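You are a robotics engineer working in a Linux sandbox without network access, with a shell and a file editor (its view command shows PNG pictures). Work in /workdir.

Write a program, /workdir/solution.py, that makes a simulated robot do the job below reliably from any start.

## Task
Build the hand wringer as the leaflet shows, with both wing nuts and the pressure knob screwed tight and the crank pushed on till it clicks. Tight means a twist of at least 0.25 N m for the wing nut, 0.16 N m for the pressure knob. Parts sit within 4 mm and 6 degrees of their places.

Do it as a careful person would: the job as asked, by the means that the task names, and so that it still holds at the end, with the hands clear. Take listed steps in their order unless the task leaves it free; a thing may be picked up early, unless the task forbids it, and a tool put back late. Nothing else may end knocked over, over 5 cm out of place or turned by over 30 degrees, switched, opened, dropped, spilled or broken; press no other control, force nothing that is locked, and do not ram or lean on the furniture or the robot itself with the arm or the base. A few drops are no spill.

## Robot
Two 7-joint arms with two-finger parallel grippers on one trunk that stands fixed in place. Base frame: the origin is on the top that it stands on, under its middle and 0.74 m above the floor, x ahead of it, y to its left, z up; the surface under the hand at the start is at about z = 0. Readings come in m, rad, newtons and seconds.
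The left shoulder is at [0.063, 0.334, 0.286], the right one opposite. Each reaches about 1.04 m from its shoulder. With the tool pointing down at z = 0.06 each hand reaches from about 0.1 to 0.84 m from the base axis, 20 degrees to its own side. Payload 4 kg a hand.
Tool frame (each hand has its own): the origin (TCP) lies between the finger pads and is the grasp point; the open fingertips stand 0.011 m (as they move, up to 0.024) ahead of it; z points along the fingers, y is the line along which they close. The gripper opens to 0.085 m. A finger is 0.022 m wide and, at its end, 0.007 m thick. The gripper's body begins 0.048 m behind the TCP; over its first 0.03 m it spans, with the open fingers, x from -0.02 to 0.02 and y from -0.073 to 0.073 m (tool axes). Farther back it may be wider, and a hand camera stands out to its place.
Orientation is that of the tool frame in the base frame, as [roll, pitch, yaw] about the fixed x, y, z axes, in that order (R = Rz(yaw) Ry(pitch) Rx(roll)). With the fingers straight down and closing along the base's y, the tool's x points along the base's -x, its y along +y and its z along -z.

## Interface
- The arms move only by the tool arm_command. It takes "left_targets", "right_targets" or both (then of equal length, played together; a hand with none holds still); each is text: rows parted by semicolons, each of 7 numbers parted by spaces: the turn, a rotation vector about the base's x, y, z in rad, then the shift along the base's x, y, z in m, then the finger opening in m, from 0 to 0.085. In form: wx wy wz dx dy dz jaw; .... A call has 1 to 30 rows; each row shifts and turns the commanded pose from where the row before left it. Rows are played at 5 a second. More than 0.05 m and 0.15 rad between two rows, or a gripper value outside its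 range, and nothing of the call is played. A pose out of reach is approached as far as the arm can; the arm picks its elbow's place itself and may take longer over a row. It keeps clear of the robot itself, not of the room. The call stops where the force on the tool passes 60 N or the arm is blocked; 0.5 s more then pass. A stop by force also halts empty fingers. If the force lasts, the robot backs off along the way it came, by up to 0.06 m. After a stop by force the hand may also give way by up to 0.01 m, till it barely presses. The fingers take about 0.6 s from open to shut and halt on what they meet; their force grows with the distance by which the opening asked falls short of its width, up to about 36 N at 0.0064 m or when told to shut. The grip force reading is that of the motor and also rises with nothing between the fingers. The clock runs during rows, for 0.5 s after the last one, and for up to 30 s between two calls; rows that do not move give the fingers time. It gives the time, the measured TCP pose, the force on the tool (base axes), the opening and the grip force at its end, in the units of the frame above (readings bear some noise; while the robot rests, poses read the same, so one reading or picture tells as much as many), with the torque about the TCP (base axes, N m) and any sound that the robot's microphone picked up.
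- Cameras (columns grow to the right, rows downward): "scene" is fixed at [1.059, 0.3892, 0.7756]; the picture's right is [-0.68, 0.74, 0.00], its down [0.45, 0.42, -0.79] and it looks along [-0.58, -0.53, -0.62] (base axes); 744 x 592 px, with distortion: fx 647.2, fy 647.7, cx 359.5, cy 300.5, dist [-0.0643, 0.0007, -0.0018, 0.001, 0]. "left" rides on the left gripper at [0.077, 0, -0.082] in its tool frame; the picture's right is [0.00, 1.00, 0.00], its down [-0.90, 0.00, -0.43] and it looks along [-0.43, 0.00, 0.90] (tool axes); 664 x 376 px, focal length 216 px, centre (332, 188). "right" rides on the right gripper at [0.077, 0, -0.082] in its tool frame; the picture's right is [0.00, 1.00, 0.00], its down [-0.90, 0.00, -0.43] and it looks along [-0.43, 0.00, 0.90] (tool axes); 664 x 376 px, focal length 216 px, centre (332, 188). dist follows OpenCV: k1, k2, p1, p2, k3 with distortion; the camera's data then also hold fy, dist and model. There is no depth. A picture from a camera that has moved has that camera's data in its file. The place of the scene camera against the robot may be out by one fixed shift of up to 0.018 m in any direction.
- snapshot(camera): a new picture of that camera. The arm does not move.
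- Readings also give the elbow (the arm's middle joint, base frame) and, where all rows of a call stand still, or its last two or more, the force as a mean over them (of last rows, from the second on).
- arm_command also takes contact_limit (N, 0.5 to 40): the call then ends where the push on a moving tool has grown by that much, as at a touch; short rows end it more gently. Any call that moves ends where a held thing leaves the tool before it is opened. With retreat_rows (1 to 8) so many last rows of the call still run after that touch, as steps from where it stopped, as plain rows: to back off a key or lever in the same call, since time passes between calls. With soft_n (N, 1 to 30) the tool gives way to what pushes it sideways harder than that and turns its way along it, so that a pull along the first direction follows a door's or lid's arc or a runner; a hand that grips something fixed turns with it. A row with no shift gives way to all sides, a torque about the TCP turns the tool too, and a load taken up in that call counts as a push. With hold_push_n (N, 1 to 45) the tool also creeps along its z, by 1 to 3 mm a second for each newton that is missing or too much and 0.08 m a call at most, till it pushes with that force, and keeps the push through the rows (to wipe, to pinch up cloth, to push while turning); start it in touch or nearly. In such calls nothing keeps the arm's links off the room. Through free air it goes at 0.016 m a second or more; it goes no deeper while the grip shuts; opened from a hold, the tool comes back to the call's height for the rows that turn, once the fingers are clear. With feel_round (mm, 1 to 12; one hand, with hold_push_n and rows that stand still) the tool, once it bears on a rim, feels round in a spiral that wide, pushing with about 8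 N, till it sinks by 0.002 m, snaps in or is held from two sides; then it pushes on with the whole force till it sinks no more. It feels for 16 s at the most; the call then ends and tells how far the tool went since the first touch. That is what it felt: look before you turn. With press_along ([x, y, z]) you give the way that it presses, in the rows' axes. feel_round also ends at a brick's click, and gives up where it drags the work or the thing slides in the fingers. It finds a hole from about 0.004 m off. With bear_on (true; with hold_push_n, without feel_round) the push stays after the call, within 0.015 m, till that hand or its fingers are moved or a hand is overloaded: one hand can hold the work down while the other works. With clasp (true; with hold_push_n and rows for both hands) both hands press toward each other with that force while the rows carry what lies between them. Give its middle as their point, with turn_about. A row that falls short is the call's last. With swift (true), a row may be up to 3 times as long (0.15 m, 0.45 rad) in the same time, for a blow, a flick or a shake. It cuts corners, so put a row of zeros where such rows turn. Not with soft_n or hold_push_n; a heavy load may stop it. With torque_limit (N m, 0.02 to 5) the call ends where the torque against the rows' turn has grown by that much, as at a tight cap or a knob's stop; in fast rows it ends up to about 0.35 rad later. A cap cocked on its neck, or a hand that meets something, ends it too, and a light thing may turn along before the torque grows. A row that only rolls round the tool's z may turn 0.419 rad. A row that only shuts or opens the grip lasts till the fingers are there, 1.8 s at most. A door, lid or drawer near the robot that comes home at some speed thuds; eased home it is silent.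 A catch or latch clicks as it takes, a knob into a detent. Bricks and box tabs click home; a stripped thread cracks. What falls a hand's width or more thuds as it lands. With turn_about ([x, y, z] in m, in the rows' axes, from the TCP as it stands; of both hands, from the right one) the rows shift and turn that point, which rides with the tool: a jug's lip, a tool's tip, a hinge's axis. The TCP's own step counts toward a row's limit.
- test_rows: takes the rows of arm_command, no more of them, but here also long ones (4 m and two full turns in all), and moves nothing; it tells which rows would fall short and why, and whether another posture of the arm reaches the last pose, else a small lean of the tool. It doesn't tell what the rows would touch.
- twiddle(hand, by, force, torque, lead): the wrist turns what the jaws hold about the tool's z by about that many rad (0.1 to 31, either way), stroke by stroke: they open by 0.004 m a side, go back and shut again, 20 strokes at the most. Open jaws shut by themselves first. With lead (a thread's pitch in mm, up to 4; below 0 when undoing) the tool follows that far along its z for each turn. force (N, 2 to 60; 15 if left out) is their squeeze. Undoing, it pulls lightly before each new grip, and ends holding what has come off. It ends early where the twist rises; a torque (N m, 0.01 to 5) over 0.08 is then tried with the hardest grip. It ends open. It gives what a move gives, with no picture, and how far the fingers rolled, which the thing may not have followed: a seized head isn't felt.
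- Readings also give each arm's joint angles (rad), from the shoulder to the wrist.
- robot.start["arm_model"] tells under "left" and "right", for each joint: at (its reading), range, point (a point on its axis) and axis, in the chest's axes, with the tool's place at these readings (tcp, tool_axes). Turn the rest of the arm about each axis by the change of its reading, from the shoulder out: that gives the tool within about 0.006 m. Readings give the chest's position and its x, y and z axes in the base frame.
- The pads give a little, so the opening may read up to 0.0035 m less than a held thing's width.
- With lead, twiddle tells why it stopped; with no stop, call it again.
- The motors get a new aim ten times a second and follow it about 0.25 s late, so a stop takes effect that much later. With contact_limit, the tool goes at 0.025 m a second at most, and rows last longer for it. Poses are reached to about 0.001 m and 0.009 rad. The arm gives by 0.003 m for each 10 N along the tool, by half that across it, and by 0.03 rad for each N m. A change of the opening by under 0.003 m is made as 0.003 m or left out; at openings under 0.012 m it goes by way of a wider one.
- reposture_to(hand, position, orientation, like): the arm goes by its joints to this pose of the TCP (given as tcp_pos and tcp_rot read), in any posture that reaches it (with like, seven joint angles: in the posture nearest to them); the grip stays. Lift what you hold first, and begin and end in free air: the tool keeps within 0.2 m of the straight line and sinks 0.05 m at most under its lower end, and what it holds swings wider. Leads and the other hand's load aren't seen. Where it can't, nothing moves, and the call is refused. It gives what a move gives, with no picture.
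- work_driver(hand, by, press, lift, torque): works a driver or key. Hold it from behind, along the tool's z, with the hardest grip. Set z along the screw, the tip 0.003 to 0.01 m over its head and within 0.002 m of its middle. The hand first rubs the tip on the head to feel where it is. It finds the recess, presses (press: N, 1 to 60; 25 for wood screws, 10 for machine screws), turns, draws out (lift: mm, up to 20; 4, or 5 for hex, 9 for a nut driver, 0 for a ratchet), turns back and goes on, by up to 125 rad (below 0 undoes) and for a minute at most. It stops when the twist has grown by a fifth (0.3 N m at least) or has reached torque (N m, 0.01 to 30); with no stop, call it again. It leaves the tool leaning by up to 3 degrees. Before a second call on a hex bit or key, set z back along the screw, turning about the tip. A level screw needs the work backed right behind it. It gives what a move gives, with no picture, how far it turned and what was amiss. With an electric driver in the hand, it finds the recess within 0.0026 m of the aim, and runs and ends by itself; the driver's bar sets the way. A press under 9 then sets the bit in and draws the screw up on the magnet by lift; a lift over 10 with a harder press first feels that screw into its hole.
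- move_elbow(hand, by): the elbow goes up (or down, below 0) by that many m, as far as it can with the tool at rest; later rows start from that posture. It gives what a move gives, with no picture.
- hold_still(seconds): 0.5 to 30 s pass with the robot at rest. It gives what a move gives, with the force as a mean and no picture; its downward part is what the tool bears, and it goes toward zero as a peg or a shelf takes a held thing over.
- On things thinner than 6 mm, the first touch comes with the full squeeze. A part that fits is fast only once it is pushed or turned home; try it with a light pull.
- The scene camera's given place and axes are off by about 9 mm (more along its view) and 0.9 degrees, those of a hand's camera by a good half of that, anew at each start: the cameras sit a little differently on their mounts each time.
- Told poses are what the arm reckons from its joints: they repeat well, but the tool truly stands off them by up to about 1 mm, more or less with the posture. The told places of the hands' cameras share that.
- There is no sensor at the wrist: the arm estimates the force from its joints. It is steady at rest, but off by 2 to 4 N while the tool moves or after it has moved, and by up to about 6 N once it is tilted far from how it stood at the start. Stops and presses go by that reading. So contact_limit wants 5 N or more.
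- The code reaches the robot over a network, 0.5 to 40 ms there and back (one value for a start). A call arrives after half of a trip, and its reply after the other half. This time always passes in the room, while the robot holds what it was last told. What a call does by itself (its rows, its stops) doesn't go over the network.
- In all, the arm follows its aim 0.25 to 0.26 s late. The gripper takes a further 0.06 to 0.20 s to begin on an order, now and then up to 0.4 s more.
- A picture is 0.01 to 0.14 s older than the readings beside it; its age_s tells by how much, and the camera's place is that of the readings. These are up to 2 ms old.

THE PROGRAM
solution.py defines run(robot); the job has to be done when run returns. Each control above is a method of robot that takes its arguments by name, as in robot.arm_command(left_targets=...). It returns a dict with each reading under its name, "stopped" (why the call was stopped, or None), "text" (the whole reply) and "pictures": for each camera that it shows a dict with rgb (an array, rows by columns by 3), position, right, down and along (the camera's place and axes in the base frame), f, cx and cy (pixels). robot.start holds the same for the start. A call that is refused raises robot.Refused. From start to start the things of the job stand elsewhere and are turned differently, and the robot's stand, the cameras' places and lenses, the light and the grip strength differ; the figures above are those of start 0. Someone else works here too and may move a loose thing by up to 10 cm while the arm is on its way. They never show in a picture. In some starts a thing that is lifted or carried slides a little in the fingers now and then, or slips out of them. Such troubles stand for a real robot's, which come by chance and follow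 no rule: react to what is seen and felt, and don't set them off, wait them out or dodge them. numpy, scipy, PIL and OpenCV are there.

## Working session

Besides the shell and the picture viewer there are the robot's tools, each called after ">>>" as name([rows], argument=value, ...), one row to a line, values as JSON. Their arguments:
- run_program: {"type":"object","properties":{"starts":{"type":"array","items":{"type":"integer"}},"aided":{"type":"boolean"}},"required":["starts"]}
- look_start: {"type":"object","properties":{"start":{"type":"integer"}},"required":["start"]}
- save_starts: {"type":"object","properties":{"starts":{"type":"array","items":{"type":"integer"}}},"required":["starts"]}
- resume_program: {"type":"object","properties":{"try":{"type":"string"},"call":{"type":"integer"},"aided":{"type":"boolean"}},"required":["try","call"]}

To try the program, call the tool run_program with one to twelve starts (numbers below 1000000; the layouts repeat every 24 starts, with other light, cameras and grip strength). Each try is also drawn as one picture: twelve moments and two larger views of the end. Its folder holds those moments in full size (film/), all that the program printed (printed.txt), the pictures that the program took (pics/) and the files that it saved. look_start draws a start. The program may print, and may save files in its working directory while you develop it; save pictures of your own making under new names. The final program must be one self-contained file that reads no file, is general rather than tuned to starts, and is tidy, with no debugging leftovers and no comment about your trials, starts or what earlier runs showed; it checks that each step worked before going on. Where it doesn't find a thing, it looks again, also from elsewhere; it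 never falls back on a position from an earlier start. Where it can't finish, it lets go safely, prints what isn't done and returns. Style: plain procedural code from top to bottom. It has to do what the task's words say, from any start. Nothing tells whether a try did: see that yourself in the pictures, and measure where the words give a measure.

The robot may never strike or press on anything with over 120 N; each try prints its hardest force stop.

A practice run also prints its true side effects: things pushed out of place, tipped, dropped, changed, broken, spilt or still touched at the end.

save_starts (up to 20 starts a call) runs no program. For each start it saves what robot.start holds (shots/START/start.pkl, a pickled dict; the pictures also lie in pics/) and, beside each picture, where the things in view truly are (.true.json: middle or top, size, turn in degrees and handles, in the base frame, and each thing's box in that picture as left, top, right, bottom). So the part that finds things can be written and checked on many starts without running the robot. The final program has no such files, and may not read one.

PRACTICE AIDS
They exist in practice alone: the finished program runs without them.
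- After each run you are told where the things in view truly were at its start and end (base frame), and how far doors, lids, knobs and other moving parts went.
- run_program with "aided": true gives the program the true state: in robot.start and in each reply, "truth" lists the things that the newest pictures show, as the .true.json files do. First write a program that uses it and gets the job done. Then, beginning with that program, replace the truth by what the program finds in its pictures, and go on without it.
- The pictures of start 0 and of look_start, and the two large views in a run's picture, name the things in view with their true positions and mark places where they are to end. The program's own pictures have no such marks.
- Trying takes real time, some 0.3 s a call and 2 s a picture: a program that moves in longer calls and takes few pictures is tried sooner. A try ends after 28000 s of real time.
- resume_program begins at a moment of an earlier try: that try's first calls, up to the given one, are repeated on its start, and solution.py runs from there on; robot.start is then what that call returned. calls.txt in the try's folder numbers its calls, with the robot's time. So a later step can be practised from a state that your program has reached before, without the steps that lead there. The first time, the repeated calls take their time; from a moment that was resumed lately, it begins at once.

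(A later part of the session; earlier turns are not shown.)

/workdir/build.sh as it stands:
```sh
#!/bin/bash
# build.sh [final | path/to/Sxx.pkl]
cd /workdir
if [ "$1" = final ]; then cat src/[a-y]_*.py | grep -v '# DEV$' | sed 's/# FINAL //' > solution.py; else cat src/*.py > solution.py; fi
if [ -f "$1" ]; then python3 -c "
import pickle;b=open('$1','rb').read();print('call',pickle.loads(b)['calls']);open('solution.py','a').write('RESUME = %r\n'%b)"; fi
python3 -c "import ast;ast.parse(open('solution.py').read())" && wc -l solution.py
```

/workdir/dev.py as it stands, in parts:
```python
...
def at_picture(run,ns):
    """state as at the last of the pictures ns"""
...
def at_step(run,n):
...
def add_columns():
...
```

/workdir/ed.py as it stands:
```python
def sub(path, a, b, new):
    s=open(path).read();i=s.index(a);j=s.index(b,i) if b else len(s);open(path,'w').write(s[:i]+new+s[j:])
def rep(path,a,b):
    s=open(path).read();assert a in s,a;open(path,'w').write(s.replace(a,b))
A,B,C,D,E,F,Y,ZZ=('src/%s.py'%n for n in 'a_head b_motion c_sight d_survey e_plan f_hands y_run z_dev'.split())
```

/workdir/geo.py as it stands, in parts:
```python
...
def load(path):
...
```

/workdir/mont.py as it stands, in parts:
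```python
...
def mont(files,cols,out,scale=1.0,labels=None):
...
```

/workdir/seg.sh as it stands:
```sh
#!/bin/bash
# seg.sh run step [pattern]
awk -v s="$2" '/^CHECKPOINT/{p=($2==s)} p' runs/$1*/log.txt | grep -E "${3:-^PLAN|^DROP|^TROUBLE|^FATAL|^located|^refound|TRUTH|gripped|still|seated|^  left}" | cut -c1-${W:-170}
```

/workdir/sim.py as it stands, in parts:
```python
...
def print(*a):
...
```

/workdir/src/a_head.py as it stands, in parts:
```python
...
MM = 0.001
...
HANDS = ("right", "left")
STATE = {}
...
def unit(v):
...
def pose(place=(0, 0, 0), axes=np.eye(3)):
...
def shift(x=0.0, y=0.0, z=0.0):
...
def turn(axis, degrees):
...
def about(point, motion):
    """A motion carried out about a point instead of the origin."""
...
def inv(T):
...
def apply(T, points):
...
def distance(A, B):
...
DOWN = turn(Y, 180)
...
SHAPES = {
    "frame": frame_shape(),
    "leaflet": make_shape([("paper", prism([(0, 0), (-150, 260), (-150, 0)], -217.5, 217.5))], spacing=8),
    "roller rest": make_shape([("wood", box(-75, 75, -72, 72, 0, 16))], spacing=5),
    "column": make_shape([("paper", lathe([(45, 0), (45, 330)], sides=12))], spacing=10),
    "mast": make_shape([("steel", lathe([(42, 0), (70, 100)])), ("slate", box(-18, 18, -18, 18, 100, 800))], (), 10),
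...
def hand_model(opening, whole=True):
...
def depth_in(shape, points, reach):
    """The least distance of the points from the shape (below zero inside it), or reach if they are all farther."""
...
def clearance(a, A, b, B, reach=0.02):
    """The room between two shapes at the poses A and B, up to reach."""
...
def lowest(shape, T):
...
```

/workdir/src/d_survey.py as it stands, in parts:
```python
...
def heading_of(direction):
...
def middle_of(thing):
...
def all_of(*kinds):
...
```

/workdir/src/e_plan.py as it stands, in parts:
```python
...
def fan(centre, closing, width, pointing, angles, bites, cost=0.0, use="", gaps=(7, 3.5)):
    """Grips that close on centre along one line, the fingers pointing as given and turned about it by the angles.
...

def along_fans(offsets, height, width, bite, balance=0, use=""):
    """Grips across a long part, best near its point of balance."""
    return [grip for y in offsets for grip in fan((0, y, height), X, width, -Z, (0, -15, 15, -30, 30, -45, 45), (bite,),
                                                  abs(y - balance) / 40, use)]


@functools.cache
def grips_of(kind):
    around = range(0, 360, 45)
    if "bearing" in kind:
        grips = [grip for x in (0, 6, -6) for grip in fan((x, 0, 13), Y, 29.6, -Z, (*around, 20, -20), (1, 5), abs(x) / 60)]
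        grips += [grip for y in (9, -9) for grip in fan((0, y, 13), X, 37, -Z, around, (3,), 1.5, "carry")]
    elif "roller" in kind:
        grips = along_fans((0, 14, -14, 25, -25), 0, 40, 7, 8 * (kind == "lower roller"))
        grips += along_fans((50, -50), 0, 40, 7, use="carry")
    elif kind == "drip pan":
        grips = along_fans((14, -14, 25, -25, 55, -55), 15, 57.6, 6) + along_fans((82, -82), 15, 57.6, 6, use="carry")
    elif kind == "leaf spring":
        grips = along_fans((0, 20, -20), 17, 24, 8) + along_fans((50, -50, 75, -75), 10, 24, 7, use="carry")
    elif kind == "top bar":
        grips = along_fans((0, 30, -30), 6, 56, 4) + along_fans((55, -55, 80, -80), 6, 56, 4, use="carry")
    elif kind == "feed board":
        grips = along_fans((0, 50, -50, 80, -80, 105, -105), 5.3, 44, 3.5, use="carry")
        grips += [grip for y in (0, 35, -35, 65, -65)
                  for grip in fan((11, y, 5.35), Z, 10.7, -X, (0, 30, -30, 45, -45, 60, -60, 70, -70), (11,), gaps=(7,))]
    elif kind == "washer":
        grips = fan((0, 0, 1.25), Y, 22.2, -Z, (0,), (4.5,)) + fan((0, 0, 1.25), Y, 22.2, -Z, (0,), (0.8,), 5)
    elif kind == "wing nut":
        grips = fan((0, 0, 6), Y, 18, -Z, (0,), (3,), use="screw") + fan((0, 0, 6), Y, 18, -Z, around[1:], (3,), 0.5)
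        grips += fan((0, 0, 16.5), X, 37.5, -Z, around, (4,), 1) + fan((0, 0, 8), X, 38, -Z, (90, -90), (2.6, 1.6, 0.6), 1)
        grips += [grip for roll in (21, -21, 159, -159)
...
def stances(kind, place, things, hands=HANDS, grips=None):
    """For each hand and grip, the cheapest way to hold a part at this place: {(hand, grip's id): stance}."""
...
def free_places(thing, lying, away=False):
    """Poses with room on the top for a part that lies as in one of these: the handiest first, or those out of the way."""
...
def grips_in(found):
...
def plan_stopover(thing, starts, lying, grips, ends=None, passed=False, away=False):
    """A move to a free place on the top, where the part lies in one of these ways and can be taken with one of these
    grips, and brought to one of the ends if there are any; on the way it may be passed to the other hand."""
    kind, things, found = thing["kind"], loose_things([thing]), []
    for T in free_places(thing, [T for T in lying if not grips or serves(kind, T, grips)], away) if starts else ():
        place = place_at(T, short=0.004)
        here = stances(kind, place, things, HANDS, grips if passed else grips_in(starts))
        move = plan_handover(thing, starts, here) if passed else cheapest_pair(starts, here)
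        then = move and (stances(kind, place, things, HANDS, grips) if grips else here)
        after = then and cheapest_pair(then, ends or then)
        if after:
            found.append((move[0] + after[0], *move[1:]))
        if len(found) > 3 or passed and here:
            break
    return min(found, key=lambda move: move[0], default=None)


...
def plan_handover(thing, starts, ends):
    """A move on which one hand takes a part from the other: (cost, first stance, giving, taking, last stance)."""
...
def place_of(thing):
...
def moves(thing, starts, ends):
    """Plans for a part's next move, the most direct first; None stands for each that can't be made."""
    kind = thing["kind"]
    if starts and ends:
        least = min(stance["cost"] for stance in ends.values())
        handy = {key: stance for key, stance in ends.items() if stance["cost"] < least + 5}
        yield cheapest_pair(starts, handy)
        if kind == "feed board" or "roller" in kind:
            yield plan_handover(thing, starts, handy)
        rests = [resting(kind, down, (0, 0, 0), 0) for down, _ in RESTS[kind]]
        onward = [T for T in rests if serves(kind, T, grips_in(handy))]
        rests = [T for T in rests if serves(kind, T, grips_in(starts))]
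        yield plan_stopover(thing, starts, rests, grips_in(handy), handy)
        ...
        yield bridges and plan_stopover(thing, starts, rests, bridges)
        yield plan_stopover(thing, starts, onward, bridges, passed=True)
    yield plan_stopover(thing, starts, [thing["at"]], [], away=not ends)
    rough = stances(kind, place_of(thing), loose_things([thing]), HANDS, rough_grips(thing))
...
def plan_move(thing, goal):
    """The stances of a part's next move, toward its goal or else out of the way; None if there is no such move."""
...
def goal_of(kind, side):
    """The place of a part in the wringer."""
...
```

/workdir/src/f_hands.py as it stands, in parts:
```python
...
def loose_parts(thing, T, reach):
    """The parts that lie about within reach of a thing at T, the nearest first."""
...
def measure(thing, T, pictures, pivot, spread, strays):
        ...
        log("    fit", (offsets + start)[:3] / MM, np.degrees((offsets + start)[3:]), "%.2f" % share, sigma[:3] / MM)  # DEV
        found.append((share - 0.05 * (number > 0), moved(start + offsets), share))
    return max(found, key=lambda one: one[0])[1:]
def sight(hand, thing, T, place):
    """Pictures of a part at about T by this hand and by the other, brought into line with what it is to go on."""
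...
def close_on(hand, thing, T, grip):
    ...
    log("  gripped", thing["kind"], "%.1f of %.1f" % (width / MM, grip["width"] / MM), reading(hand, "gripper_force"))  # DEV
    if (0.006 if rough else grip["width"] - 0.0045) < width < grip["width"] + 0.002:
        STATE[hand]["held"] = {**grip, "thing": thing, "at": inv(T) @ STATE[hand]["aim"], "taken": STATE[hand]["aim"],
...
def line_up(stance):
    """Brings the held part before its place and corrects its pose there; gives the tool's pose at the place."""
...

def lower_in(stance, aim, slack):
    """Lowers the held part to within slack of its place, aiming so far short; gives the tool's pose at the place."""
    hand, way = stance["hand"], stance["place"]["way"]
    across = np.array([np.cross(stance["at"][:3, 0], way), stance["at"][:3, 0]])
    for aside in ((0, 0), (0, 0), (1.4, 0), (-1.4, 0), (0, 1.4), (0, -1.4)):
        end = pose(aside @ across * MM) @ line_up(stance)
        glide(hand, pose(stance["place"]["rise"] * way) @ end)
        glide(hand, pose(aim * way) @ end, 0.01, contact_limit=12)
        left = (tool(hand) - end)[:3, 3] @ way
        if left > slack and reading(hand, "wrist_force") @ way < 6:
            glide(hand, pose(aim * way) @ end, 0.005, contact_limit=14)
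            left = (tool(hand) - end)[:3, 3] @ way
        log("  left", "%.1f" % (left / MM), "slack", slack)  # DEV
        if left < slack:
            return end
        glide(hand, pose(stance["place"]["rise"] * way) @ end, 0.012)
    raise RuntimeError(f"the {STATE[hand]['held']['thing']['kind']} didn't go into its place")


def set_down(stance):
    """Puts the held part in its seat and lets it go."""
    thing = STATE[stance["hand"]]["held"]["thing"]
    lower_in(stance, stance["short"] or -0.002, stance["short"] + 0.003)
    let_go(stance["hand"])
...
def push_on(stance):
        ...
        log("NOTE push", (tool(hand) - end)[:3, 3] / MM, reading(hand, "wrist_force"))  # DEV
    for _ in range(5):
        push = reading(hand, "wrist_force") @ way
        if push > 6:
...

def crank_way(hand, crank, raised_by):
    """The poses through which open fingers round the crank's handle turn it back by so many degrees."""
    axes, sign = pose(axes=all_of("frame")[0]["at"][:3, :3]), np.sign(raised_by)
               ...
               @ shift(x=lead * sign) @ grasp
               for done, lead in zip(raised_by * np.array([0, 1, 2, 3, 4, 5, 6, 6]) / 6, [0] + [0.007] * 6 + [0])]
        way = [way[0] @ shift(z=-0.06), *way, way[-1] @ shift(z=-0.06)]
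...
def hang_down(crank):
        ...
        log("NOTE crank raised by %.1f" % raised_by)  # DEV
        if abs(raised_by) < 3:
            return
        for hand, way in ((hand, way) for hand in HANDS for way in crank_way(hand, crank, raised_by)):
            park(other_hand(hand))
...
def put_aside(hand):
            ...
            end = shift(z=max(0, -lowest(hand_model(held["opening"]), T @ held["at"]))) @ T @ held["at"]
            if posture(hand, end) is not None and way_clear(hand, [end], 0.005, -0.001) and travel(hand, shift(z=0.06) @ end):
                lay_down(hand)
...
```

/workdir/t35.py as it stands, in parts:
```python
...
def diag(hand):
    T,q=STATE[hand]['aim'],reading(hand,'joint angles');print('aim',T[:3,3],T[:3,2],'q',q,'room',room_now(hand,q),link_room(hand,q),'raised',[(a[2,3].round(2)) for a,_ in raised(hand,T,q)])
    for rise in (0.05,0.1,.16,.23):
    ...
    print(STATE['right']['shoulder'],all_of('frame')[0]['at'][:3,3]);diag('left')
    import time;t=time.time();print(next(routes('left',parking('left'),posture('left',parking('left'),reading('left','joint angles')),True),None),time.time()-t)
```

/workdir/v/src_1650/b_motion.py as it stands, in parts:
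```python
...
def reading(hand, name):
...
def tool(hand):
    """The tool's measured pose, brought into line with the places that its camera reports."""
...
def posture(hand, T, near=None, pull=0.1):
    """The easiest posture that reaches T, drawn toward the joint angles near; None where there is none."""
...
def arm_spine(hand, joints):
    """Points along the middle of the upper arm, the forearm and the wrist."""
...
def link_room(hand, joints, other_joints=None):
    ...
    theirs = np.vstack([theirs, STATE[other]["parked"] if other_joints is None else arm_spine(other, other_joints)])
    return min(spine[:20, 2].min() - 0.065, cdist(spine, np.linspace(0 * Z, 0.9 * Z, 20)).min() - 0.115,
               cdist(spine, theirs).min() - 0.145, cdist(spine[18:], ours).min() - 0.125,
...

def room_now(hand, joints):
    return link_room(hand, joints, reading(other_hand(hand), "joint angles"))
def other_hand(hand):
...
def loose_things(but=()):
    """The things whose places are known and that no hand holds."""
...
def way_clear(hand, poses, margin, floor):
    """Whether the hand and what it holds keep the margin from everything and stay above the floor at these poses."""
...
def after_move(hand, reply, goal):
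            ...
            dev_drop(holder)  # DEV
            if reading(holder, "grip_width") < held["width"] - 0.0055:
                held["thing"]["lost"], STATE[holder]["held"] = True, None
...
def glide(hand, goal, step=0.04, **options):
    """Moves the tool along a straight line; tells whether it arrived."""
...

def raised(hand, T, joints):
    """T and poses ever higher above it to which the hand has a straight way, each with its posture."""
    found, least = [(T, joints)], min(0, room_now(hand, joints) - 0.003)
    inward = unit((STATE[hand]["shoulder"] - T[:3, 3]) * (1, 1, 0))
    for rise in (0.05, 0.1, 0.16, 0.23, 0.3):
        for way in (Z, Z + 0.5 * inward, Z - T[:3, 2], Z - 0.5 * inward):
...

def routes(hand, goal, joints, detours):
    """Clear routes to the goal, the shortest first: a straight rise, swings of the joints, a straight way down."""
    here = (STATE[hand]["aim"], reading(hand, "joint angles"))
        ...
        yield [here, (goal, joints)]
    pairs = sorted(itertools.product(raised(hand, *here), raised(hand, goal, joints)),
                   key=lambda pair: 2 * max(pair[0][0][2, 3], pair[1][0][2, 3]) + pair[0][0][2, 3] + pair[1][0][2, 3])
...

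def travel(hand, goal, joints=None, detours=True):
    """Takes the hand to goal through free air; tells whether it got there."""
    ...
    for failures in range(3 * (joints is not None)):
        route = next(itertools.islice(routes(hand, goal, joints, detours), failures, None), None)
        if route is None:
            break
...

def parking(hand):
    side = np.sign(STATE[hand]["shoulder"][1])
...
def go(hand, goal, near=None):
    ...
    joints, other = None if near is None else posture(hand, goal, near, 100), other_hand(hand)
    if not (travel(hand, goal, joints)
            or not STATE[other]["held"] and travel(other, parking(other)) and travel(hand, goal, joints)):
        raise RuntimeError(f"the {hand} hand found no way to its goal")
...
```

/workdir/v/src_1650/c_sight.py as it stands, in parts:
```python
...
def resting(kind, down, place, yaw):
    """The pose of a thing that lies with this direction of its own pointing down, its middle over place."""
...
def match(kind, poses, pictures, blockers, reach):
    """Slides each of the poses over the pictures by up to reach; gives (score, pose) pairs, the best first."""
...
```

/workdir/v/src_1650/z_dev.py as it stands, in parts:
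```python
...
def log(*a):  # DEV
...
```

```bash
cd /workdir; cat > t36.py <<'E'
from t35 import *
P=at_picture('024_start110',[94,95]);add_columns();STATE['mishaps']=[]
for h in HANDS:STATE[h]['parked']=arm_spine(h,posture(h,parking(h)))
d=pickle.load(open('runs/024_start110/P095.pkl','rb'));STATE['reading'].update(d['reading'])
hand='right';diag(hand);held=STATE[hand]['held'];thing=held['thing']
lying = (held["taken"] if held["taken"][2, 2] < -0.45 else DOWN) @ inv(held["at"]);print(lying[2,:3],inv(held['at'])[:3,3])
for i,T in enumerate(free_places(thing,[lying])):
    end = shift(z=max(0, -lowest(hand_model(held["opening"]), T @ held["at"]))) @ T @ held["at"]
    if i%8==0:print(T[:3,3],posture(hand,end) is not None, way_clear(hand, [end], 0.005, -0.001),lowest(hand_model(held['width']),end))
mont([cv2.imread('runs/024_start110/F%03d.png'%n) for n in (79,81,83,85)],2,'v/t.png')
E
python3 t36.py; W=200 ./seg.sh 024_start110 9 . | awk '/corrected \[-1.955/{p=1} p' | head -12;  W=200 ./seg.sh 024_start110 9 . | tail -8
```

```text
aim [ 0.3   -0.349  0.218] [-0.355 -0.204 -0.913] q [ 0.175  0.25   0.066  1.977  0.152  1.307 -2.798] room 0.035 0.035 raised [np.float64(0.22), np.float64(0.27), np.float64(0.32), np.float64(0.38)]
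  corrected [-1.955 -0.978 -0.348] 0.32
360 arm_command {} 808.2 
    right off [0.563 0.251 0.291] 0.4 q [-0.099 -0.072  0.     2.218  0.003  0.995 -2.52 ] F [ 1.6 -1.9  2.2] T [ 0.26  0.38 -0.13] w 22.0
361 arm_command {'contact_limit': 12} 809.7 stopped in row 3 (right hand): the force on the tool changed by as much as was asked; the commanded pose now lies on the row's line, as far along as the too
    right off [0.563 0.151 7.791] 0.4 q [-0.099 -0.047  0.     2.248  0.003  0.941 -2.52 ] F [-1.1 -0.7  2.1] T [ 0.2  -0.05 -0.07] w 20.8
362 arm_command {'contact_limit': 14} 810.8 stopped in row 2 (right hand): the force on the tool changed by as much as was asked; the commanded pose now lies on the row's line, as far along as the too
    right off [0.563 0.151 7.691] 0.2 q [-0.101 -0.051  0.     2.251  0.003  0.935 -2.527] F [1.1 0.4 1.8] T [-0.02  0.12 -0.08] w 20.8
  left 11.7 slack 0.007
363 arm_command {} 811.7 
    right off [-0.337 -0.749  0.491] 0.3 q [-0.103 -0.079  0.002  2.222  0.003  0.993 -2.524] F [ 0.6 -0.3  0.3] T [ 0.02  0.12 -0.08] w 20.8
route right [array([ 0.293, -0.353,  0.273]), array([ 0.295, -0.352,  0.272])] [ 0.295 -0.352  0.222]
364 arm_command {} 812.7 
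    right off [-0.2   -0.597  0.301] 0.2 q [ 0.182  0.246  0.072  1.986  0.157  1.306 -2.805] F [-0.2 -1.9 -1.4] T [ 0.3  -0.04 -0.2 ] w 20.4
TROUBLE the washer didn't go into its place
FATAL no place was found to lay the washer down
route left [array([ 0.383, -0.199,  0.327]), array([0.283, 0.534, 0.36 ])] [0.283 0.534 0.36 ]
432 reposture_to {'hand': 'left'} 893.1 
    left off [-0.074  0.196 -0.191] 0.3 q [-0.07   0.309  0.037  1.515 -0.534  1.396 -1.021] F [ 1.2 -1.3  0.9] T [ 0.21 -0.14 -0.39] w 85.2
433 reposture_to {'hand': 'left'} 895.4 
    left off [ 0.021 -0.465 -0.248] 0.2 q [-0.606 -0.024  0.141  1.707  0.005  1.457 -0.826] F [-1.   1.  -0.4] T [ 0.16 -0.18 -0.23] w 85.2Traceback (most recent call last):
  File "/workdir/t36.py", line 5, in <module>
    hand='right';diag(hand);held=STATE[hand]['held'];thing=held['thing']
                 ~~~~^^^^^^
  File "/workdir/t35.py", line 6, in diag
    print(rise,p,None if p is None else (np.abs(p-q).max().round(2),room_now(hand,p).round(3)),way_clear(hand,line(T,up,.03)[1:],.001,0))
                                                                    ^^^^^^^^^^^^^^^^^^^^^^
AttributeError: 'float' object has no attribute 'round'
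```

View /workdir/v/t.png

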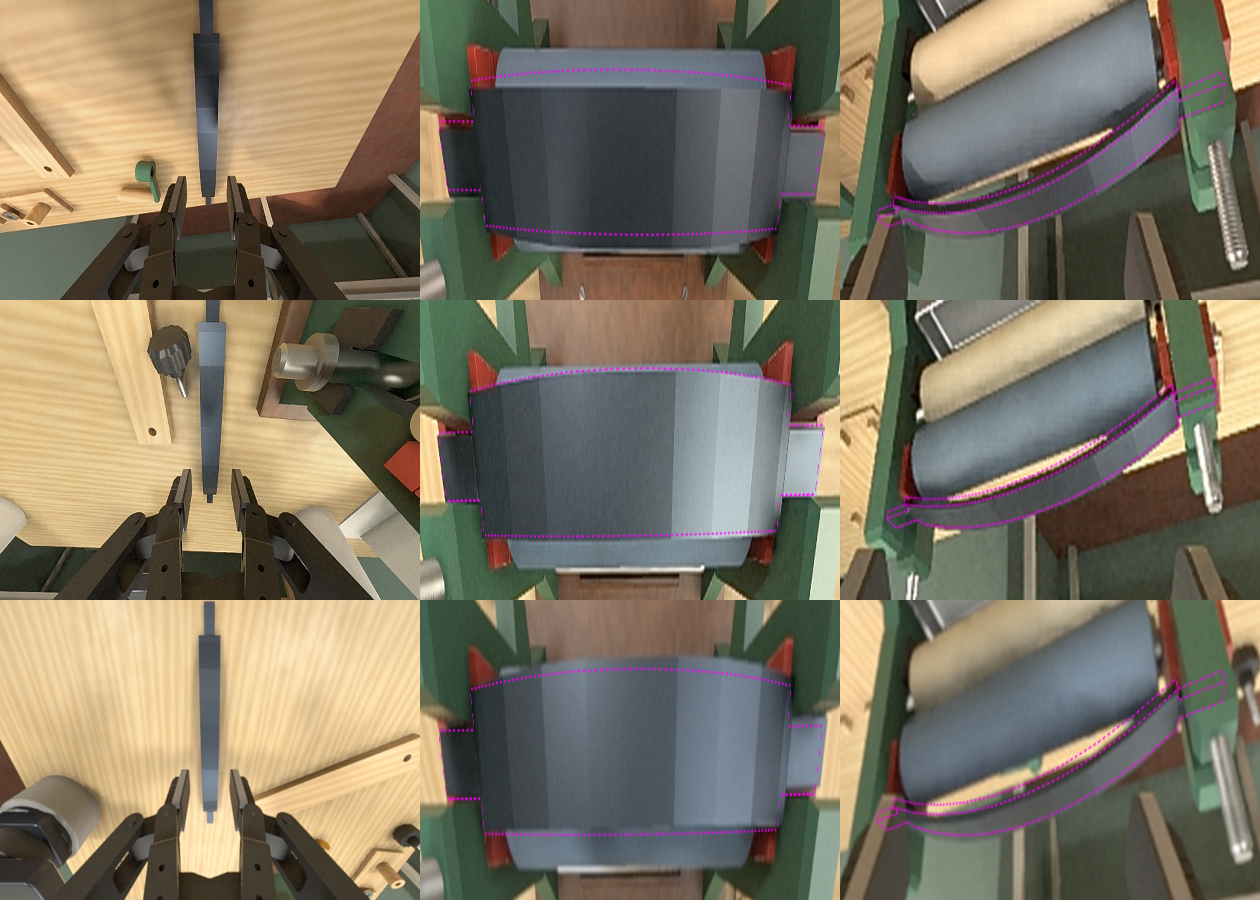

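```bash
cd /workdir; sed -i 's/room_now(hand,p).round(3)/round(room_now(hand,p),3)/' t35.py; python3 t36.py | tail -12
```

```text
0.05 [ 0.14   0.182  0.     1.884  0.154  1.471 -2.806] (np.float64(0.16), 0.035) True
0.1 [ 0.14   0.133 -0.     1.771  0.153  1.631 -2.781] (np.float64(0.32), 0.035) True
0.16 [ 0.14   0.099  0.     1.614  0.158  1.82  -2.751] (np.float64(0.51), 0.035) True
0.23 None None True
[ 0.409 -0.     0.912] [-0.001  0.     0.017]
[ 0.459 -0.36   0.005] True False -0.001111491283407616
[ 0.239 -0.58   0.005] True False -0.001111491283407616
[ 0.479 -0.     0.005] True False -0.001111491283407616
[ 0.239 -0.5    0.005] False False -0.001111491283407616
[ 0.199 -0.64   0.005] True False -0.001111491283407616
[ 0.279 -0.66   0.005] True False -0.001111491283407616
[0.279 0.12  0.005] True False -0.001111491283407616
```

View /workdir/v/t.png

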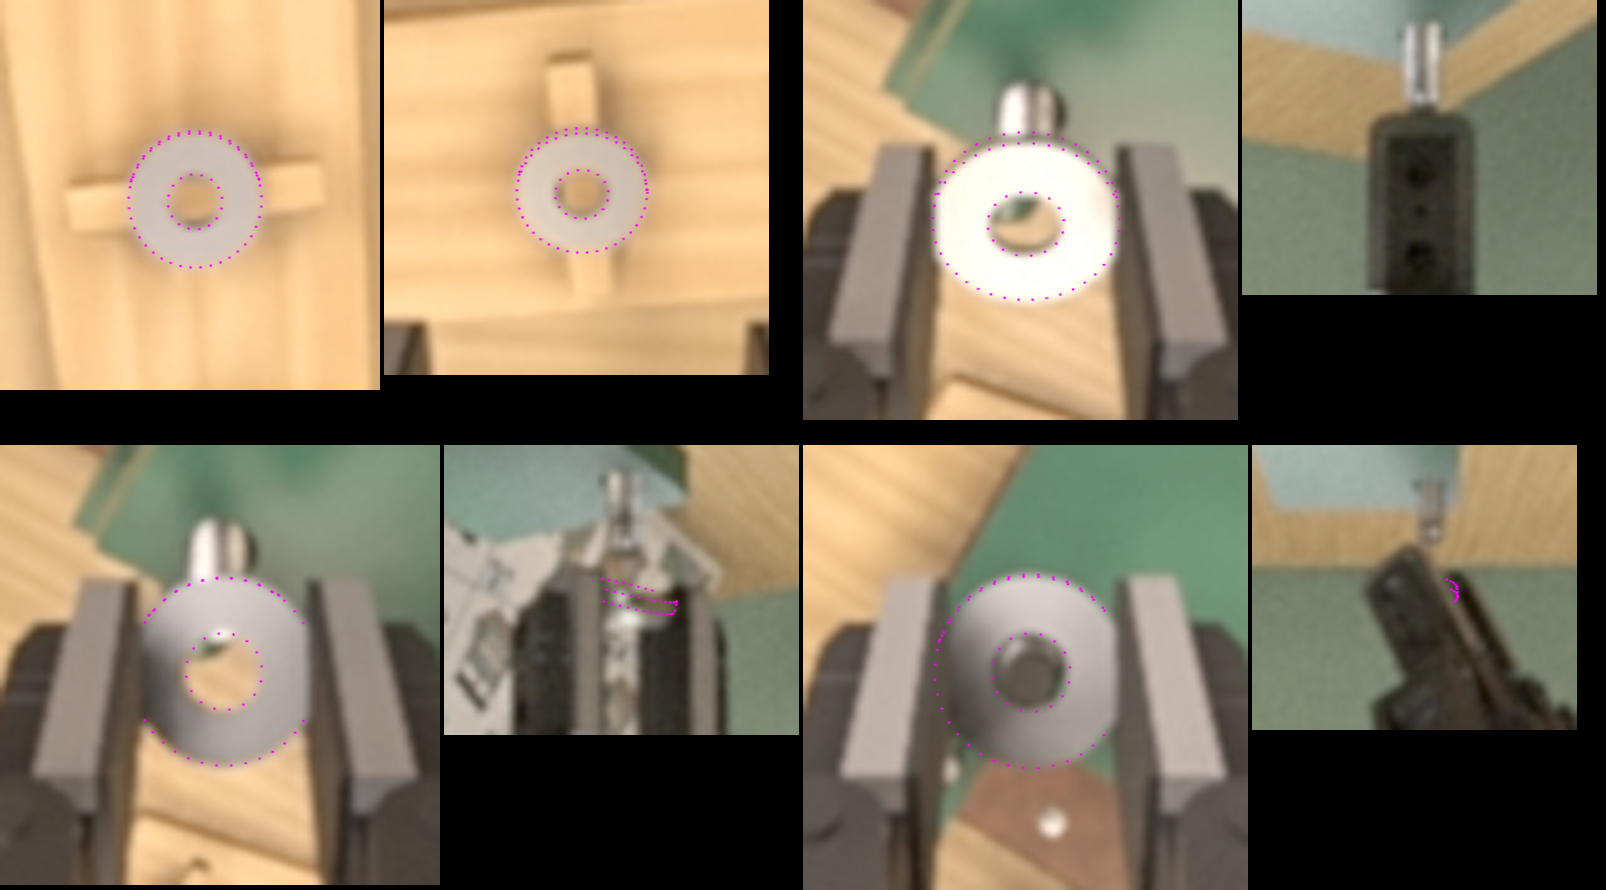

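```bash
cd /workdir; cat > lefts.py <<'E'
import glob,sys,re,collections
R=collections.defaultdict(list)
for d in sorted(g for a in sys.argv[1:] for g in glob.glob(f'runs/{a}*')):
    cur=None
    for l in open(d+'/log.txt'):
        if l.startswith('PLAN'):kind=l[5:l.index('[')].strip();cur=[];R[kind].append((d[5:],cur))
        m=re.match(r'  left (-?[\d.]+) slack ([\d.]+)',l)
        if m:cur.append((float(m[1]),float(m[2])*1000))
for k,v in R.items():
    v=[x for x in v if x[1]];ok=[c[0][0] for _,c in v if c[0][0]<c[0][1]]
    print(k,len(v),'first ok %.1f..%.1f'%(min(ok),max(ok)),[(n[4:].replace('start',''),[a for a,_ in c]) for n,c in v if len(c)>1])
E
python3 lefts.py 019 020 021 024 | cut -c1-420; W=200 ./seg.sh 024_start110 9 'registered|held|    fit|^picture' | sed -n 3,12p
```

```text
drip pan 43 first ok -0.7..2.9 [('104', [3.3, 2.5]), ('109', [3.1, 2.3])]
lower bearing 80 first ok -0.7..33.4 [('60', [109.3, 110.2, 110.5])]
lower roller 35 first ok -1.3..1.3 [('49', [4.8, 4.5, 4.4, 4.6, 4.3, 8.0])]
upper roller 32 first ok -0.2..1.0 []
upper bearing 63 first ok 12.6..23.6 []
leaf spring 29 first ok 0.1..2.3 [('93', [5.4, 2.1])]
top bar 31 first ok -0.2..0.7 [('62', [23.8, 16.5, -0.4])]
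washer 54 first ok 2.4..6.2 [('110', [11.7, 8.9, 9.3, 8.9, 9.9, 15.5])]
wing nut 59 first ok 6.0..9.0 []
pressure knob 62 first ok -2.1..5.3 [('79', [28.2, 28.2, 28.1, 28.1, 27.6, 27.9]), ('108', [28.5, 28.3, 28.3, 28.3, 28.1, 28.2])]
feed board 27 first ok -1.7..0.4 []
crank 30 first ok -0.6..6.2 [('75', [16.9, 1.3])]
picture 80 left cam-aim [ 3.373 -0.538  0.053] cam-tcp [ 3.365 -0.851  0.045]
picture 81 right cam-aim [-1.27  -1.346  0.347] cam-tcp [-1.559 -1.323  0.508]
  registered right [-1.53  -0.099  0.151] [-3.647  1.586 -3.742] 0.62 [0.111 0.093 0.176]
  registered left [-1.341  1.08   0.153] [4.011 4.514 3.856] 0.78 [0.203 0.192 0.33 ]
    fit [-0.658 -0.024 -0.495] [ 0.003 -0.018 -0.019] 0.72 [0.289 0.099 0.462]
    fit [-4.607 -0.069  4.611] [-0.006 -4.003 -0.005] 0.55 [0.519 0.125 0.757]
    fit [-6.556 -0.048  7.858] [-0.011 -8.016 -0.04 ] 0.49 [0.375 0.146 0.529]
    fit [-1.476 -0.094  0.733] [ 0.015 -0.11   0.049] 0.66 [0.461 0.115 0.742]
    fit [-5.465 -0.015  7.129] [ -0.005 -15.997  -0.026] 0.51 [0.384 0.132 0.572]
  held washer slid [ 0.659 -0.024  0.495] 0.0 0.72
```

```bash
cd /workdir; W=200 ./seg.sh 024_start108 13 'registered|held|    fit|^picture' | sed -n 5,26p | cut -c1-120; ls runs/024_start108/F1*.png | sed 's/.*F//' | tr '\n' ' '
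```

```text
picture 104 right cam-aim [ 0.325  0.677 -0.522] cam-tcp [-0.002 -0.16   0.159]
  registered right [ 0.78   0.003 -0.713] [-1.749 -1.394  1.634] 0.87 [0.369 0.268 0.204]
    fit [0.34  0.04  0.331] [-0.002  0.009  0.052] 0.51 [0.242 0.088 0.295]
    fit [ 1.726  0.106 -2.222] [-0.01   0.069 -0.068] 0.56 [0.255 0.087 0.311]
    fit [-0.229  0.085  1.204] [-0.022  3.16  -0.751] 0.50 [0.289 0.109 0.37 ]
    fit [ 0.286  0.19  -0.37 ] [-0.016 -3.358 -0.262] 0.51 [0.326 0.098 0.37 ]
    fit [ 2.475  0.179 -2.65 ] [-0.013 -3.27   0.028] 0.57 [0.269 0.09  0.325]
  held pressure knob slid [3.395 0.166 3.477] 3.3 0.57
picture 105 right cam-aim [-0.007 -0.264 -0.895] cam-tcp [-0.214 -0.38  -0.133]
  registered right [ 0.76  -0.054 -0.912] [-2.159 -1.192  1.933] 0.81 [0.37  0.251 0.206]
    fit [-0.024  0.088  0.032] [0.002 0.009 0.15 ] 0.50 [0.24  0.095 0.291]
    fit [-0.794  0.108  0.977] [-0.005  0.063  0.09 ] 0.49 [0.293 0.116 0.36 ]
    fit [-1.795 -0.082  2.984] [-0.009  3.279 -0.345] 0.50 [0.287 0.121 0.361]
    fit [-2.162 -0.219  3.486] [-0.015  6.624 -0.614] 0.50 [0.287 0.128 0.36 ]
    fit [0.308 0.115 0.86 ] [0.009 6.654 0.393] 0.48 [0.289 0.134 0.359]
  held pressure knob slid [-0.023 -0.003 -0.037] 0.2 0.50
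picture 106 right cam-aim [ 0.223 -0.064  0.211] cam-tcp [-0.539 -0.423  0.307]
  registered right [ 0.521 -0.05  -0.941] [-1.249 -0.91   1.257] 0.84 [0.363 0.253 0.204]
    fit [0.009 0.003 0.062] [0.003 0.011 0.161] 0.53 [0.238 0.091 0.284]
    fit [-0.798 -0.015  1.047] [-0.004  0.067  0.197] 0.53 [0.281 0.105 0.341]
    fit [-1.634 -0.145  2.742] [-0.004  3.249 -0.232] 0.50 [0.285 0.121 0.359]
    fit [0.271 0.024 0.713] [-0.006  6.583 -0.302] 0.50 [0.298 0.126 0.358]
103.png 104.png 105.png 106.png 107.png 108.png 109.png 110.png 116.png 118.png 120.png 122.png 124.png 126.png 128.png 130.png 132.png 134.png 136.png 138.png 140.png 142.png 144.png 
```

```bash
cd /workdir; cat > e.py <<'E'
from ed import *
# routes that may pass closer to the robot itself when there is no other
sub(B,'''    return min(spine[:20, 2].min() - 0.065''','''def room_now''','''    around = min(spine[:20, 2].min(), *(depth_in(SHAPES[thing["kind"]], apply(inv(thing["at"]), spine[2:20]), 0.1)
                                       for thing in all_of("frame", "leaflet")), 1) - 0.065
    return min(around, 3 * around, cdist(spine, np.linspace(0 * Z, 0.9 * Z, 20)).min() - 0.115,
               cdist(spine, theirs).min() - 0.145, cdist(spine[18:], ours).min() - 0.125)


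''')
rep(B,'def raised(hand, T, joints):','def raised(hand, T, joints, give):')
rep(B,'min(0, room_now(hand, joints) - 0.003)\n    inward','min(0, room_now(hand, joints) - 0.003) - give\n    inward')
rep(B,'''def routes(hand, goal, joints, detours):
    """Clear routes to the goal, the shortest first: a straight rise, swings of the joints, a straight way down."""''','''def routes(hand, goal, joints, detours, give):
    """Clear routes to the goal, the shortest first: a straight rise, swings of the joints, a straight way down. The
    links may give up so much of their spare room."""''')
rep(B,'room_now(hand, joints) - 0.003)\n\n    def swing_clear','room_now(hand, joints) - 0.003) - give\n\n    def swing_clear')
rep(B,'raised(hand, *here), raised(hand, goal, joints))','raised(hand, *here, give), raised(hand, goal, joints, give))')
rep(B,'''        route = next(itertools.islice(routes(hand, goal, joints, detours), failures, None), None)
''','''        route = next(itertools.islice(routes(hand, goal, joints, detours, give), failures, None), None)
''')
rep(B,'def travel(hand, goal, joints=None, detours=True):','def travel(hand, goal, joints=None, detours=True, give=0.0):')
sub(B,'''    if not (travel(hand, goal, joints)
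''','''def park''','''    for give in (0, 0.015, 0.03):
        if travel(hand, goal, joints, give=give):
            return
        if (not STATE[other]["held"] and distance(STATE[other]["aim"], parking(other)) > 0.01
                and travel(other, parking(other), give=give) and travel(hand, goal, joints, give=give)):
            return
    raise RuntimeError(f"the {hand} hand found no way to its goal")


''')
rep(B,'''reading(holder, "grip_width") < held["width"] - 0.0055:''','''reading(holder, "grip_width") < max(held["width"] - 0.0055, held["width"] / 2):''')
rep(F,'''(0.006 if rough else grip["width"] - 0.0045) < width''','''(0.006 if rough else max(grip["width"] - 0.0045, grip["width"] / 2)) < width''')
rep(F,'''found.append((share - 0.05 * (number > 0), moved''','''found.append((share - (number > 0) * (0.05 if len(pictures) > 1 else 0.12), moved''')
rep(F,'''            end = shift(z=max(0, -lowest(hand_model(held["opening"]), T @ held["at"]))) @ T @ held["at"]
''','''            end = shift(z=max(0, -lowest(hand_model(held["width"]), T @ held["at"]))) @ T @ held["at"]
''')
rep(F,'''way_clear(hand, [end], 0.005, -0.001) and travel(hand, shift(z=0.06) @ end):''','''way_clear(hand, [end], 0.005, -0.001) and travel(hand, shift(z=0.06) @ end, give=0.015):''')
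sub(F,'''def lower_in(''','''def set_down''','''def lower_in(stance, aim, slack):
    """Lowers the held part to within slack of its place, aiming so far short; gives the tool's pose at the place."""
    hand, way = stance["hand"], stance["place"]["way"]
    held = STATE[hand]["held"]
    across = np.array([np.cross(stance["at"][:3, 0], way), stance["at"][:3, 0]])
    for aside in ((0, 0), (0, 0), (1.4, 0), (-1.4, 0), (0, 1.4), (0, -1.4)):
        end = pose(aside @ across * MM) @ line_up(stance)
        # The fingertips reach the top bar sooner than a washer does.
        sooner = max(0, stance["at"][2, 3] - lowest(hand_model(held["width"]), end) - aim) * (held["thing"]["kind"] == "washer")
        stop = pose((aim + sooner) * way) @ end
        glide(hand, pose(stance["place"]["rise"] * way) @ end)
        glide(hand, stop, 0.01, contact_limit=12)
        if (tool(hand) - end)[:3, 3] @ way > slack + sooner and reading(hand, "wrist_force") @ way < 6:
            glide(hand, stop, 0.005, contact_limit=14)
        left = (tool(hand) - end)[:3, 3] @ way  # DEV
        log("  left", "%.1f" % (left / MM), "slack", slack + sooner)  # DEV
        if (tool(hand) - end)[:3, 3] @ way < slack + sooner:
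            return end
        glide(hand, pose(stance["place"]["rise"] * way) @ end, 0.012)
    raise RuntimeError(f"the {held['thing']['kind']} didn't go into its place")


''')
rep(F,'''def crank_way(hand, crank, raised_by):
    """The poses through which open fingers round the crank's handle turn it back by so many degrees."""''','''def crank_way(hand, crank, raised_by, play):
    """The poses through which fingers that have this much play round the crank's handle turn it back by so many degrees."""''')
rep(F,"[0] + [0.007] * 6 + [0])]","[0] + [play] * 6 + [0])]")
rep(F,'''    for _ in range(5):
        pictures = sight(hand, crank''','''    for attempt in range(6):
        pictures = sight(hand, crank''')
rep(F,"if abs(raised_by) < 3:","if abs(raised_by) < 3 + 0.5 * attempt:")
rep(F,"crank_way(hand, crank, raised_by)):","crank_way(hand, crank, raised_by, 0.007 + 0.001 * attempt)):")
rep(E,'''def along_fans(offsets, height, width, bite, balance=0, use=""):
    """Grips across a long part, best near its point of balance."""
    return [grip for y in offsets for grip in fan((0, y, height), X, width, -Z, (0, -15, 15, -30, 30, -45, 45), (bite,),
                                                  abs(y - balance) / 40, use)]
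''','''def along_fans(offsets, height, width, bite, balance=0, use=""):
    """Grips across a long part, best near its point of balance."""
    return [grip for y in offsets for grip in fan((0, y, height), X, width, -Z, (0, -15, 15, -30, 30, -45, 45), (bite,),
                                                  abs(y - balance) / 40, use)]


def fallen_fans(y, height, closing, width, pointing, bites):
    """Grips for a long part that has fallen on its side or back, to pass it to the other hand."""
    return [grip for side in (1, -1) for grip in fan((0, side * y, height), unit(closing * (1, side, 1)), width, pointing,
                                                     (0, 30, -30), bites, 2, "carry", (7,))]
''')
rep(E,'''+ along_fans((82, -82), 15, 57.6, 6, use="carry")
''','''+ along_fans((82, -82), 15, 57.6, 6, use="carry")
        grips += fallen_fans(45, 12, X, 57.6, Z, (2,))
''')
rep(E,'''+ along_fans((50, -50, 75, -75), 10, 24, 7, use="carry")
''','''+ along_fans((50, -50, 75, -75), 10, 24, 7, use="carry")
        grips += fallen_fans(50, 13.7, X, 24, Z, (3, 1))
        grips += [grip for pointing in (X, -X) for grip in fallen_fans(45, 14.4, Z + 0.14 * Y, 4, pointing, (5,))]
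''')
rep(E,'''+ along_fans((55, -55, 80, -80), 6, 56, 4, use="carry")
''','''+ along_fans((55, -55, 80, -80), 6, 56, 4, use="carry")
        grips += fallen_fans(45, 6, X, 56, Z, (4,)) + fallen_fans(45, 6, Z, 12, X, (-10,)) + fallen_fans(45, 6, Z, 12, -X, (-10,))
''')
E
python3 e.py; ./build.sh; sed -n '/^def pan_shape/,/^SHAPES/p' src/a_head.py | head -12; sed -i 's/raised(hand,T,q)/raised(hand,T,q,0.03)/; s/,True),None),time/,True,0.03),None),time/' t35.py; python3 t35.py | cut -c1-200 | head -8; cat > t37.py <<'E'
from dev import *
import time
for run in sys.argv[1:]:
  for step,kind,downs in((7,'leaf spring',(X,Z)),(8,'top bar',(Z,X)),(0,'drip pan',(Z,))):
    for down in downs:
        at_step(run,step);th=all_of(kind)[0];m=middle_of(th)
        T=resting(kind,down,(m[0],m[1],0),0);ax=T[:3,1];T=about(m,turn(Z,heading_of(th['at'][:3,1])-heading_of(ax)))@T;th['at']=T
        t=time.time();st=plan_move(th,goal_of(kind,0))
        print(run[-3:],kind,down,[(s['hand'][0],round(float(s['cost']),1)) for s in st or []],st and st[-1]['at'][2,:3],'%.0f s'%(time.time()-t))
E
python3 t37.py 024_start104 024_start101
```

```text
2367 solution.py
def pan_shape():
    walls = [wall * (side, side, 1) for wall in (box(25.8, 28.8, -97.8, 97.8, 0, 21.7), box(-26.8, 26.8, 96.8, 99.8, 0, 21.7))
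             for side in (1, -1)]
    return make_shape([("steel", p) for p in [box(-27, 27, -98, 98, 0, 1.5), *walls]], spacing=3)


WING = prism([(7.5, 1.5), (9.5, 1.5), (19, 14.3), (18, 21.2), (12, 21.2), (7.1, 11.3)], -2, 2)
SHAPES = {
[ 0.063 -0.335  0.286] [ 0.327 -0.291  0.   ]
aim [ 0.261 -0.178  0.125] [ 0.707 -0.002 -0.707] q [ 1.323  0.857 -0.468  1.611  1.23   1.281  0.738] room 0.004253191662831862 0.004253191662831862 raised [np.float64(0.12), np.float64(0.17), np.flo
0.05 [ 1.314  0.77  -0.502  1.581  1.172  1.348  0.838] (np.float64(0.1), np.float64(-0.006)) True
0.1 [ 1.296  0.698 -0.533  1.531  1.128  1.413  0.94 ] (np.float64(0.2), np.float64(-0.012)) True
0.16 [ 1.28   0.627 -0.566  1.446  1.086  1.501  1.066] (np.float64(0.33), np.float64(-0.018)) True
0.23 [ 1.278  0.567 -0.588  1.31   1.057  1.614  1.218] (np.float64(0.48), np.float64(-0.023)) True
[(array([[-0.707,  0.003,  0.707,  0.261],
       [ 0.002,  1.   , -0.002, -0.178],
104 leaf spring [1. 0. 0.] [('l', 0.0), ('l', 0.0), ('r', 0.0), ('r', 0.0)] [0. 0. 1.] 6 s
104 leaf spring [0. 0. 1.] [('l', 0.0), ('l', 0.0), ('r', 0.0), ('r', 0.0)] [0. 0. 1.] 5 sTraceback (most recent call last):
  File "/workdir/t37.py", line 6, in <module>
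    at_step(run,step);th=all_of(kind)[0];m=middle_of(th)
    ~~~~~~~^^^^^^^^^^
  File "/workdir/dev.py", line 55, in at_step
    S=pickle.load(open(glob.glob(f'runs/{run}*/S%02d.pkl'%n)[0],'rb'))
                       ~~~~~~~~~~~~~~~~~~~~~~~~~~~~~~~~~~~~~^^^
IndexError: list index out of range
```

```bash
cd /workdir; export OMP_NUM_THREADS=1; (python3 t37.py 024_start101 024_start107 > v/a.txt 2>&1 &) ; python3 t37.py 024_start103 024_start109; sleep 20; cat v/a.txt
```

```text
103 leaf spring [1. 0. 0.] [('r', 0.0), ('r', 0.0), ('l', 0.6), ('l', 0.6)] [0. 0. 1.] 6 s
103 leaf spring [0. 0. 1.] [('r', 0.0), ('r', 0.0), ('l', 0.1), ('l', 0.1)] [0. 0. 1.] 5 s
103 top bar [0. 0. 1.] [('r', 0.0), ('r', 0.0), ('l', 0.4), ('l', 0.4)] [0. 0. 1.] 3 s
103 top bar [1. 0. 0.] [('r', 0.0), ('r', 0.0), ('l', 0.4), ('l', 0.4)] [0. 0. 1.] 3 s
103 drip pan [0. 0. 1.] [] None 2 s
109 leaf spring [1. 0. 0.] [] None 2 s
109 leaf spring [0. 0. 1.] [] None 2 s
109 top bar [0. 0. 1.] [] None 1 s
109 top bar [1. 0. 0.] [('r', 0.0), ('r', 0.5)] [1. 0. 0.] 2 s
109 drip pan [0. 0. 1.] [('r', 0.0), ('r', 0.0)] [ 0. -0. -1.] 3 s
```

```bash
cd /workdir; cat v/a.txt; cat > t38.py <<'E'
from dev import *
import time
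for run,step,kind,down in(('024_start103',0,'drip pan',Z),('024_start109',0,'drip pan',Z),('024_start109',7,'leaf spring',X),('024_start109',8,'top bar',Z),('024_start109',8,'top bar',X)):
        at_step(run,step);th=all_of(kind)[0];m=middle_of(th)
        T=resting(kind,down,(m[0],m[1],0),0);ax=T[:3,1];T=about(m,turn(Z,heading_of(th['at'][:3,1])-heading_of(ax)))@T;th['at']=T
        things=loose_things([th]);S=stances(kind,place_of(th),things);S0=stances(kind,place_of(th),[]);E=stances(kind,goal_of(kind,0),things)
        print(run,kind,down,m,len(S),len(S0),{k[0] for k in S},{k[0] for k in E},[(o['kind'],round(clearance(SHAPES[kind],T,SHAPES[o['kind']],o['at']),3)) for o in loose_parts(th,T,0.05)][:2])
E
python3 t38.py
```

```text
101 leaf spring [1. 0. 0.] [('l', 0.6), ('l', 0.6), ('r', 0.0), ('r', 0.0)] [0. 0. 1.] 6 s
101 leaf spring [0. 0. 1.] [('r', 0.0), ('r', 0.0), ('l', 0.1), ('l', 0.1)] [0. 0. 1.] 5 s
101 top bar [0. 0. 1.] [('r', 0.0), ('r', 0.0), ('l', 0.2), ('l', 0.2)] [0. 0. 1.] 3 s
101 top bar [1. 0. 0.] [('r', 0.0), ('r', 0.0), ('l', 0.2), ('l', 0.2)] [0. 0. 1.] 2 s
101 drip pan [0. 0. 1.] [('l', 0.0), ('l', 0.0), ('r', 0.0), ('r', 0.0)] [0. 0. 1.] 9 s
107 leaf spring [1. 0. 0.] [('l', 0.0), ('l', 0.0), ('r', 0.0), ('r', 0.0)] [0. 0. 1.] 6 s
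107 leaf spring [0. 0. 1.] [('l', 0.0), ('l', 0.0), ('r', 0.0), ('r', 0.0)] [0. 0. 1.] 5 s
107 top bar [0. 0. 1.] [('r', 0.0), ('r', 0.0), ('l', 0.1), ('l', 0.1)] [0. 0. 1.] 3 s
107 top bar [1. 0. 0.] [('r', 0.0), ('r', 0.0), ('l', 0.1), ('l', 0.1)] [0. 0. 1.] 3 s
107 drip pan [0. 0. 1.] [('l', 0.1), ('l', 0.1), ('r', 0.0), ('r', 0.0)] [0. 0. 1.] 8 s
024_start103 drip pan [0. 0. 1.] [0.303 0.269 0.011] 24 24 {'left', 'right'} {'left', 'right'} [('leaf spring', 0.02)]
024_start109 drip pan [0. 0. 1.] [0.384 0.155 0.011] 24 24 {'left', 'right'} {'left', 'right'} []
024_start109 leaf spring [1. 0. 0.] [ 0.201 -0.108  0.01 ] 20 32 {'left', 'right'} {'left', 'right'} [('feed board', 0.02)]
024_start109 top bar [0. 0. 1.] [ 0.402 -0.771  0.01 ] 12 12 {'right'} {'left', 'right'} []
024_start109 top bar [1. 0. 0.] [ 0.402 -0.771  0.01 ] 24 24 {'right'} {'left', 'right'} []
```

```bash
cd /workdir; cat > e.py <<'E'
from ed import *
rep(E,'''    kind, things, found = thing["kind"], loose_things([thing]), []
    for T in free_places(''','''    kind, things, found, tries = thing["kind"], loose_things([thing]), [], 0
    takers = sorted({other_hand(hand) for hand, _ in starts})
    for T in free_places(''')
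rep(E,'''here = stances(kind, place, things, HANDS, grips if passed else grips_in(starts))''','''here = stances(kind, place, things, takers, grips) if passed else stances(kind, place, things, HANDS, grips_in(starts))''')
rep(E,'''        if len(found) > 3 or passed and here:
''','''        tries += passed and bool(here)
        if len(found) > (0 if passed else 3) or tries > 5:
''')
rep(E,'''        yield plan_stopover(thing, starts, onward, bridges, passed=True)
''','''        yield plan_handover(thing, starts, handy)
        yield plan_stopover(thing, starts, onward, bridges, passed=True)
''')
E
python3 e.py; ./build.sh; export OMP_NUM_THREADS=1; (python3 -u t37.py 024_start103 024_start100 > v/a.txt 2>&1 &) ; python3 t37.py 024_start109 024_start111; sleep 15; cat v/a.txt
```

```text
2370 solution.py
109 leaf spring [1. 0. 0.] [('l', 0.0), ('l', 0.0), ('r', 0.6), ('r', 0.6)] [-0.001  0.002  1.   ] 3 s
109 leaf spring [0. 0. 1.] [('l', 0.0), ('l', 0.0), ('r', 0.1), ('r', 0.1)] [-0.001  0.002  1.   ] 2 s
109 top bar [0. 0. 1.] [('r', 0.0), ('r', 0.0), ('l', 0.1), ('l', 0.1)] [-0.001  0.002  1.   ] 2 s
109 top bar [1. 0. 0.] [('r', 0.0), ('r', 0.0), ('l', 0.1), ('l', 0.1)] [-0.001  0.002  1.   ] 2 s
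109 drip pan [0. 0. 1.] [('r', 0.0), ('r', 0.0), ('l', 0.0), ('l', 0.0)] [-0.001  0.002  1.   ] 3 s
111 leaf spring [1. 0. 0.] [('r', 0.0), ('r', 0.0), ('l', 0.0), ('l', 0.0)] [0.001 0.    1.   ] 3 s
111 leaf spring [0. 0. 1.] [('r', 0.0), ('r', 0.0), ('l', 0.1), ('l', 0.1)] [-0.001 -0.     1.   ] 2 s
111 top bar [0. 0. 1.] [('r', 0.0), ('r', 0.0), ('l', 0.1), ('l', 0.1)] [0.001 0.    1.   ] 2 s
111 top bar [1. 0. 0.] [('r', 0.0), ('r', 0.0), ('l', 0.1), ('l', 0.1)] [0.001 0.    1.   ] 2 s
111 drip pan [0. 0. 1.] [('r', 0.0), ('r', 0.0), ('l', 0.0), ('l', 0.0)] [0.001 0.    1.   ] 3 s
103 leaf spring [1. 0. 0.] [('r', 0.0), ('r', 0.0), ('l', 0.0), ('l', 0.0)] [-0.001  0.001  1.   ] 3 s
103 leaf spring [0. 0. 1.] [('r', 0.0), ('r', 0.0), ('l', 0.0), ('l', 0.0)] [ 0.001 -0.001  1.   ] 2 s
103 top bar [0. 0. 1.] [('r', 0.0), ('r', 0.0), ('l', 0.0), ('l', 0.0)] [ 0.001 -0.001  1.   ] 2 s
103 top bar [1. 0. 0.] [('r', 0.0), ('r', 0.0), ('l', 0.0), ('l', 0.0)] [ 0.001 -0.001  1.   ] 2 s
103 drip pan [0. 0. 1.] [('r', 0.0), ('r', 0.0), ('l', 0.0), ('l', 0.0)] [-0.001  0.001  1.   ] 2 s
100 leaf spring [1. 0. 0.] [('l', 0.0), ('l', 0.0), ('r', 0.0), ('r', 0.0)] [-0.002 -0.     1.   ] 2 s
100 leaf spring [0. 0. 1.] [('l', 0.0), ('l', 0.0), ('r', 0.0), ('r', 0.0)] [-0.002 -0.     1.   ] 2 s
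100 top bar [0. 0. 1.] [('r', 0.0), ('r', 0.0), ('l', 0.0), ('l', 0.0)] [0.002 0.    1.   ] 2 s
100 top bar [1. 0. 0.] [('r', 0.0), ('r', 0.0), ('l', 0.0), ('l', 0.0)] [0.002 0.    1.   ] 2 s
100 drip pan [0. 0. 1.] [('r', 0.0), ('r', 0.0), ('l', 0.0), ('l', 0.0)] [-0.002 -0.     1.   ] 3 s
```

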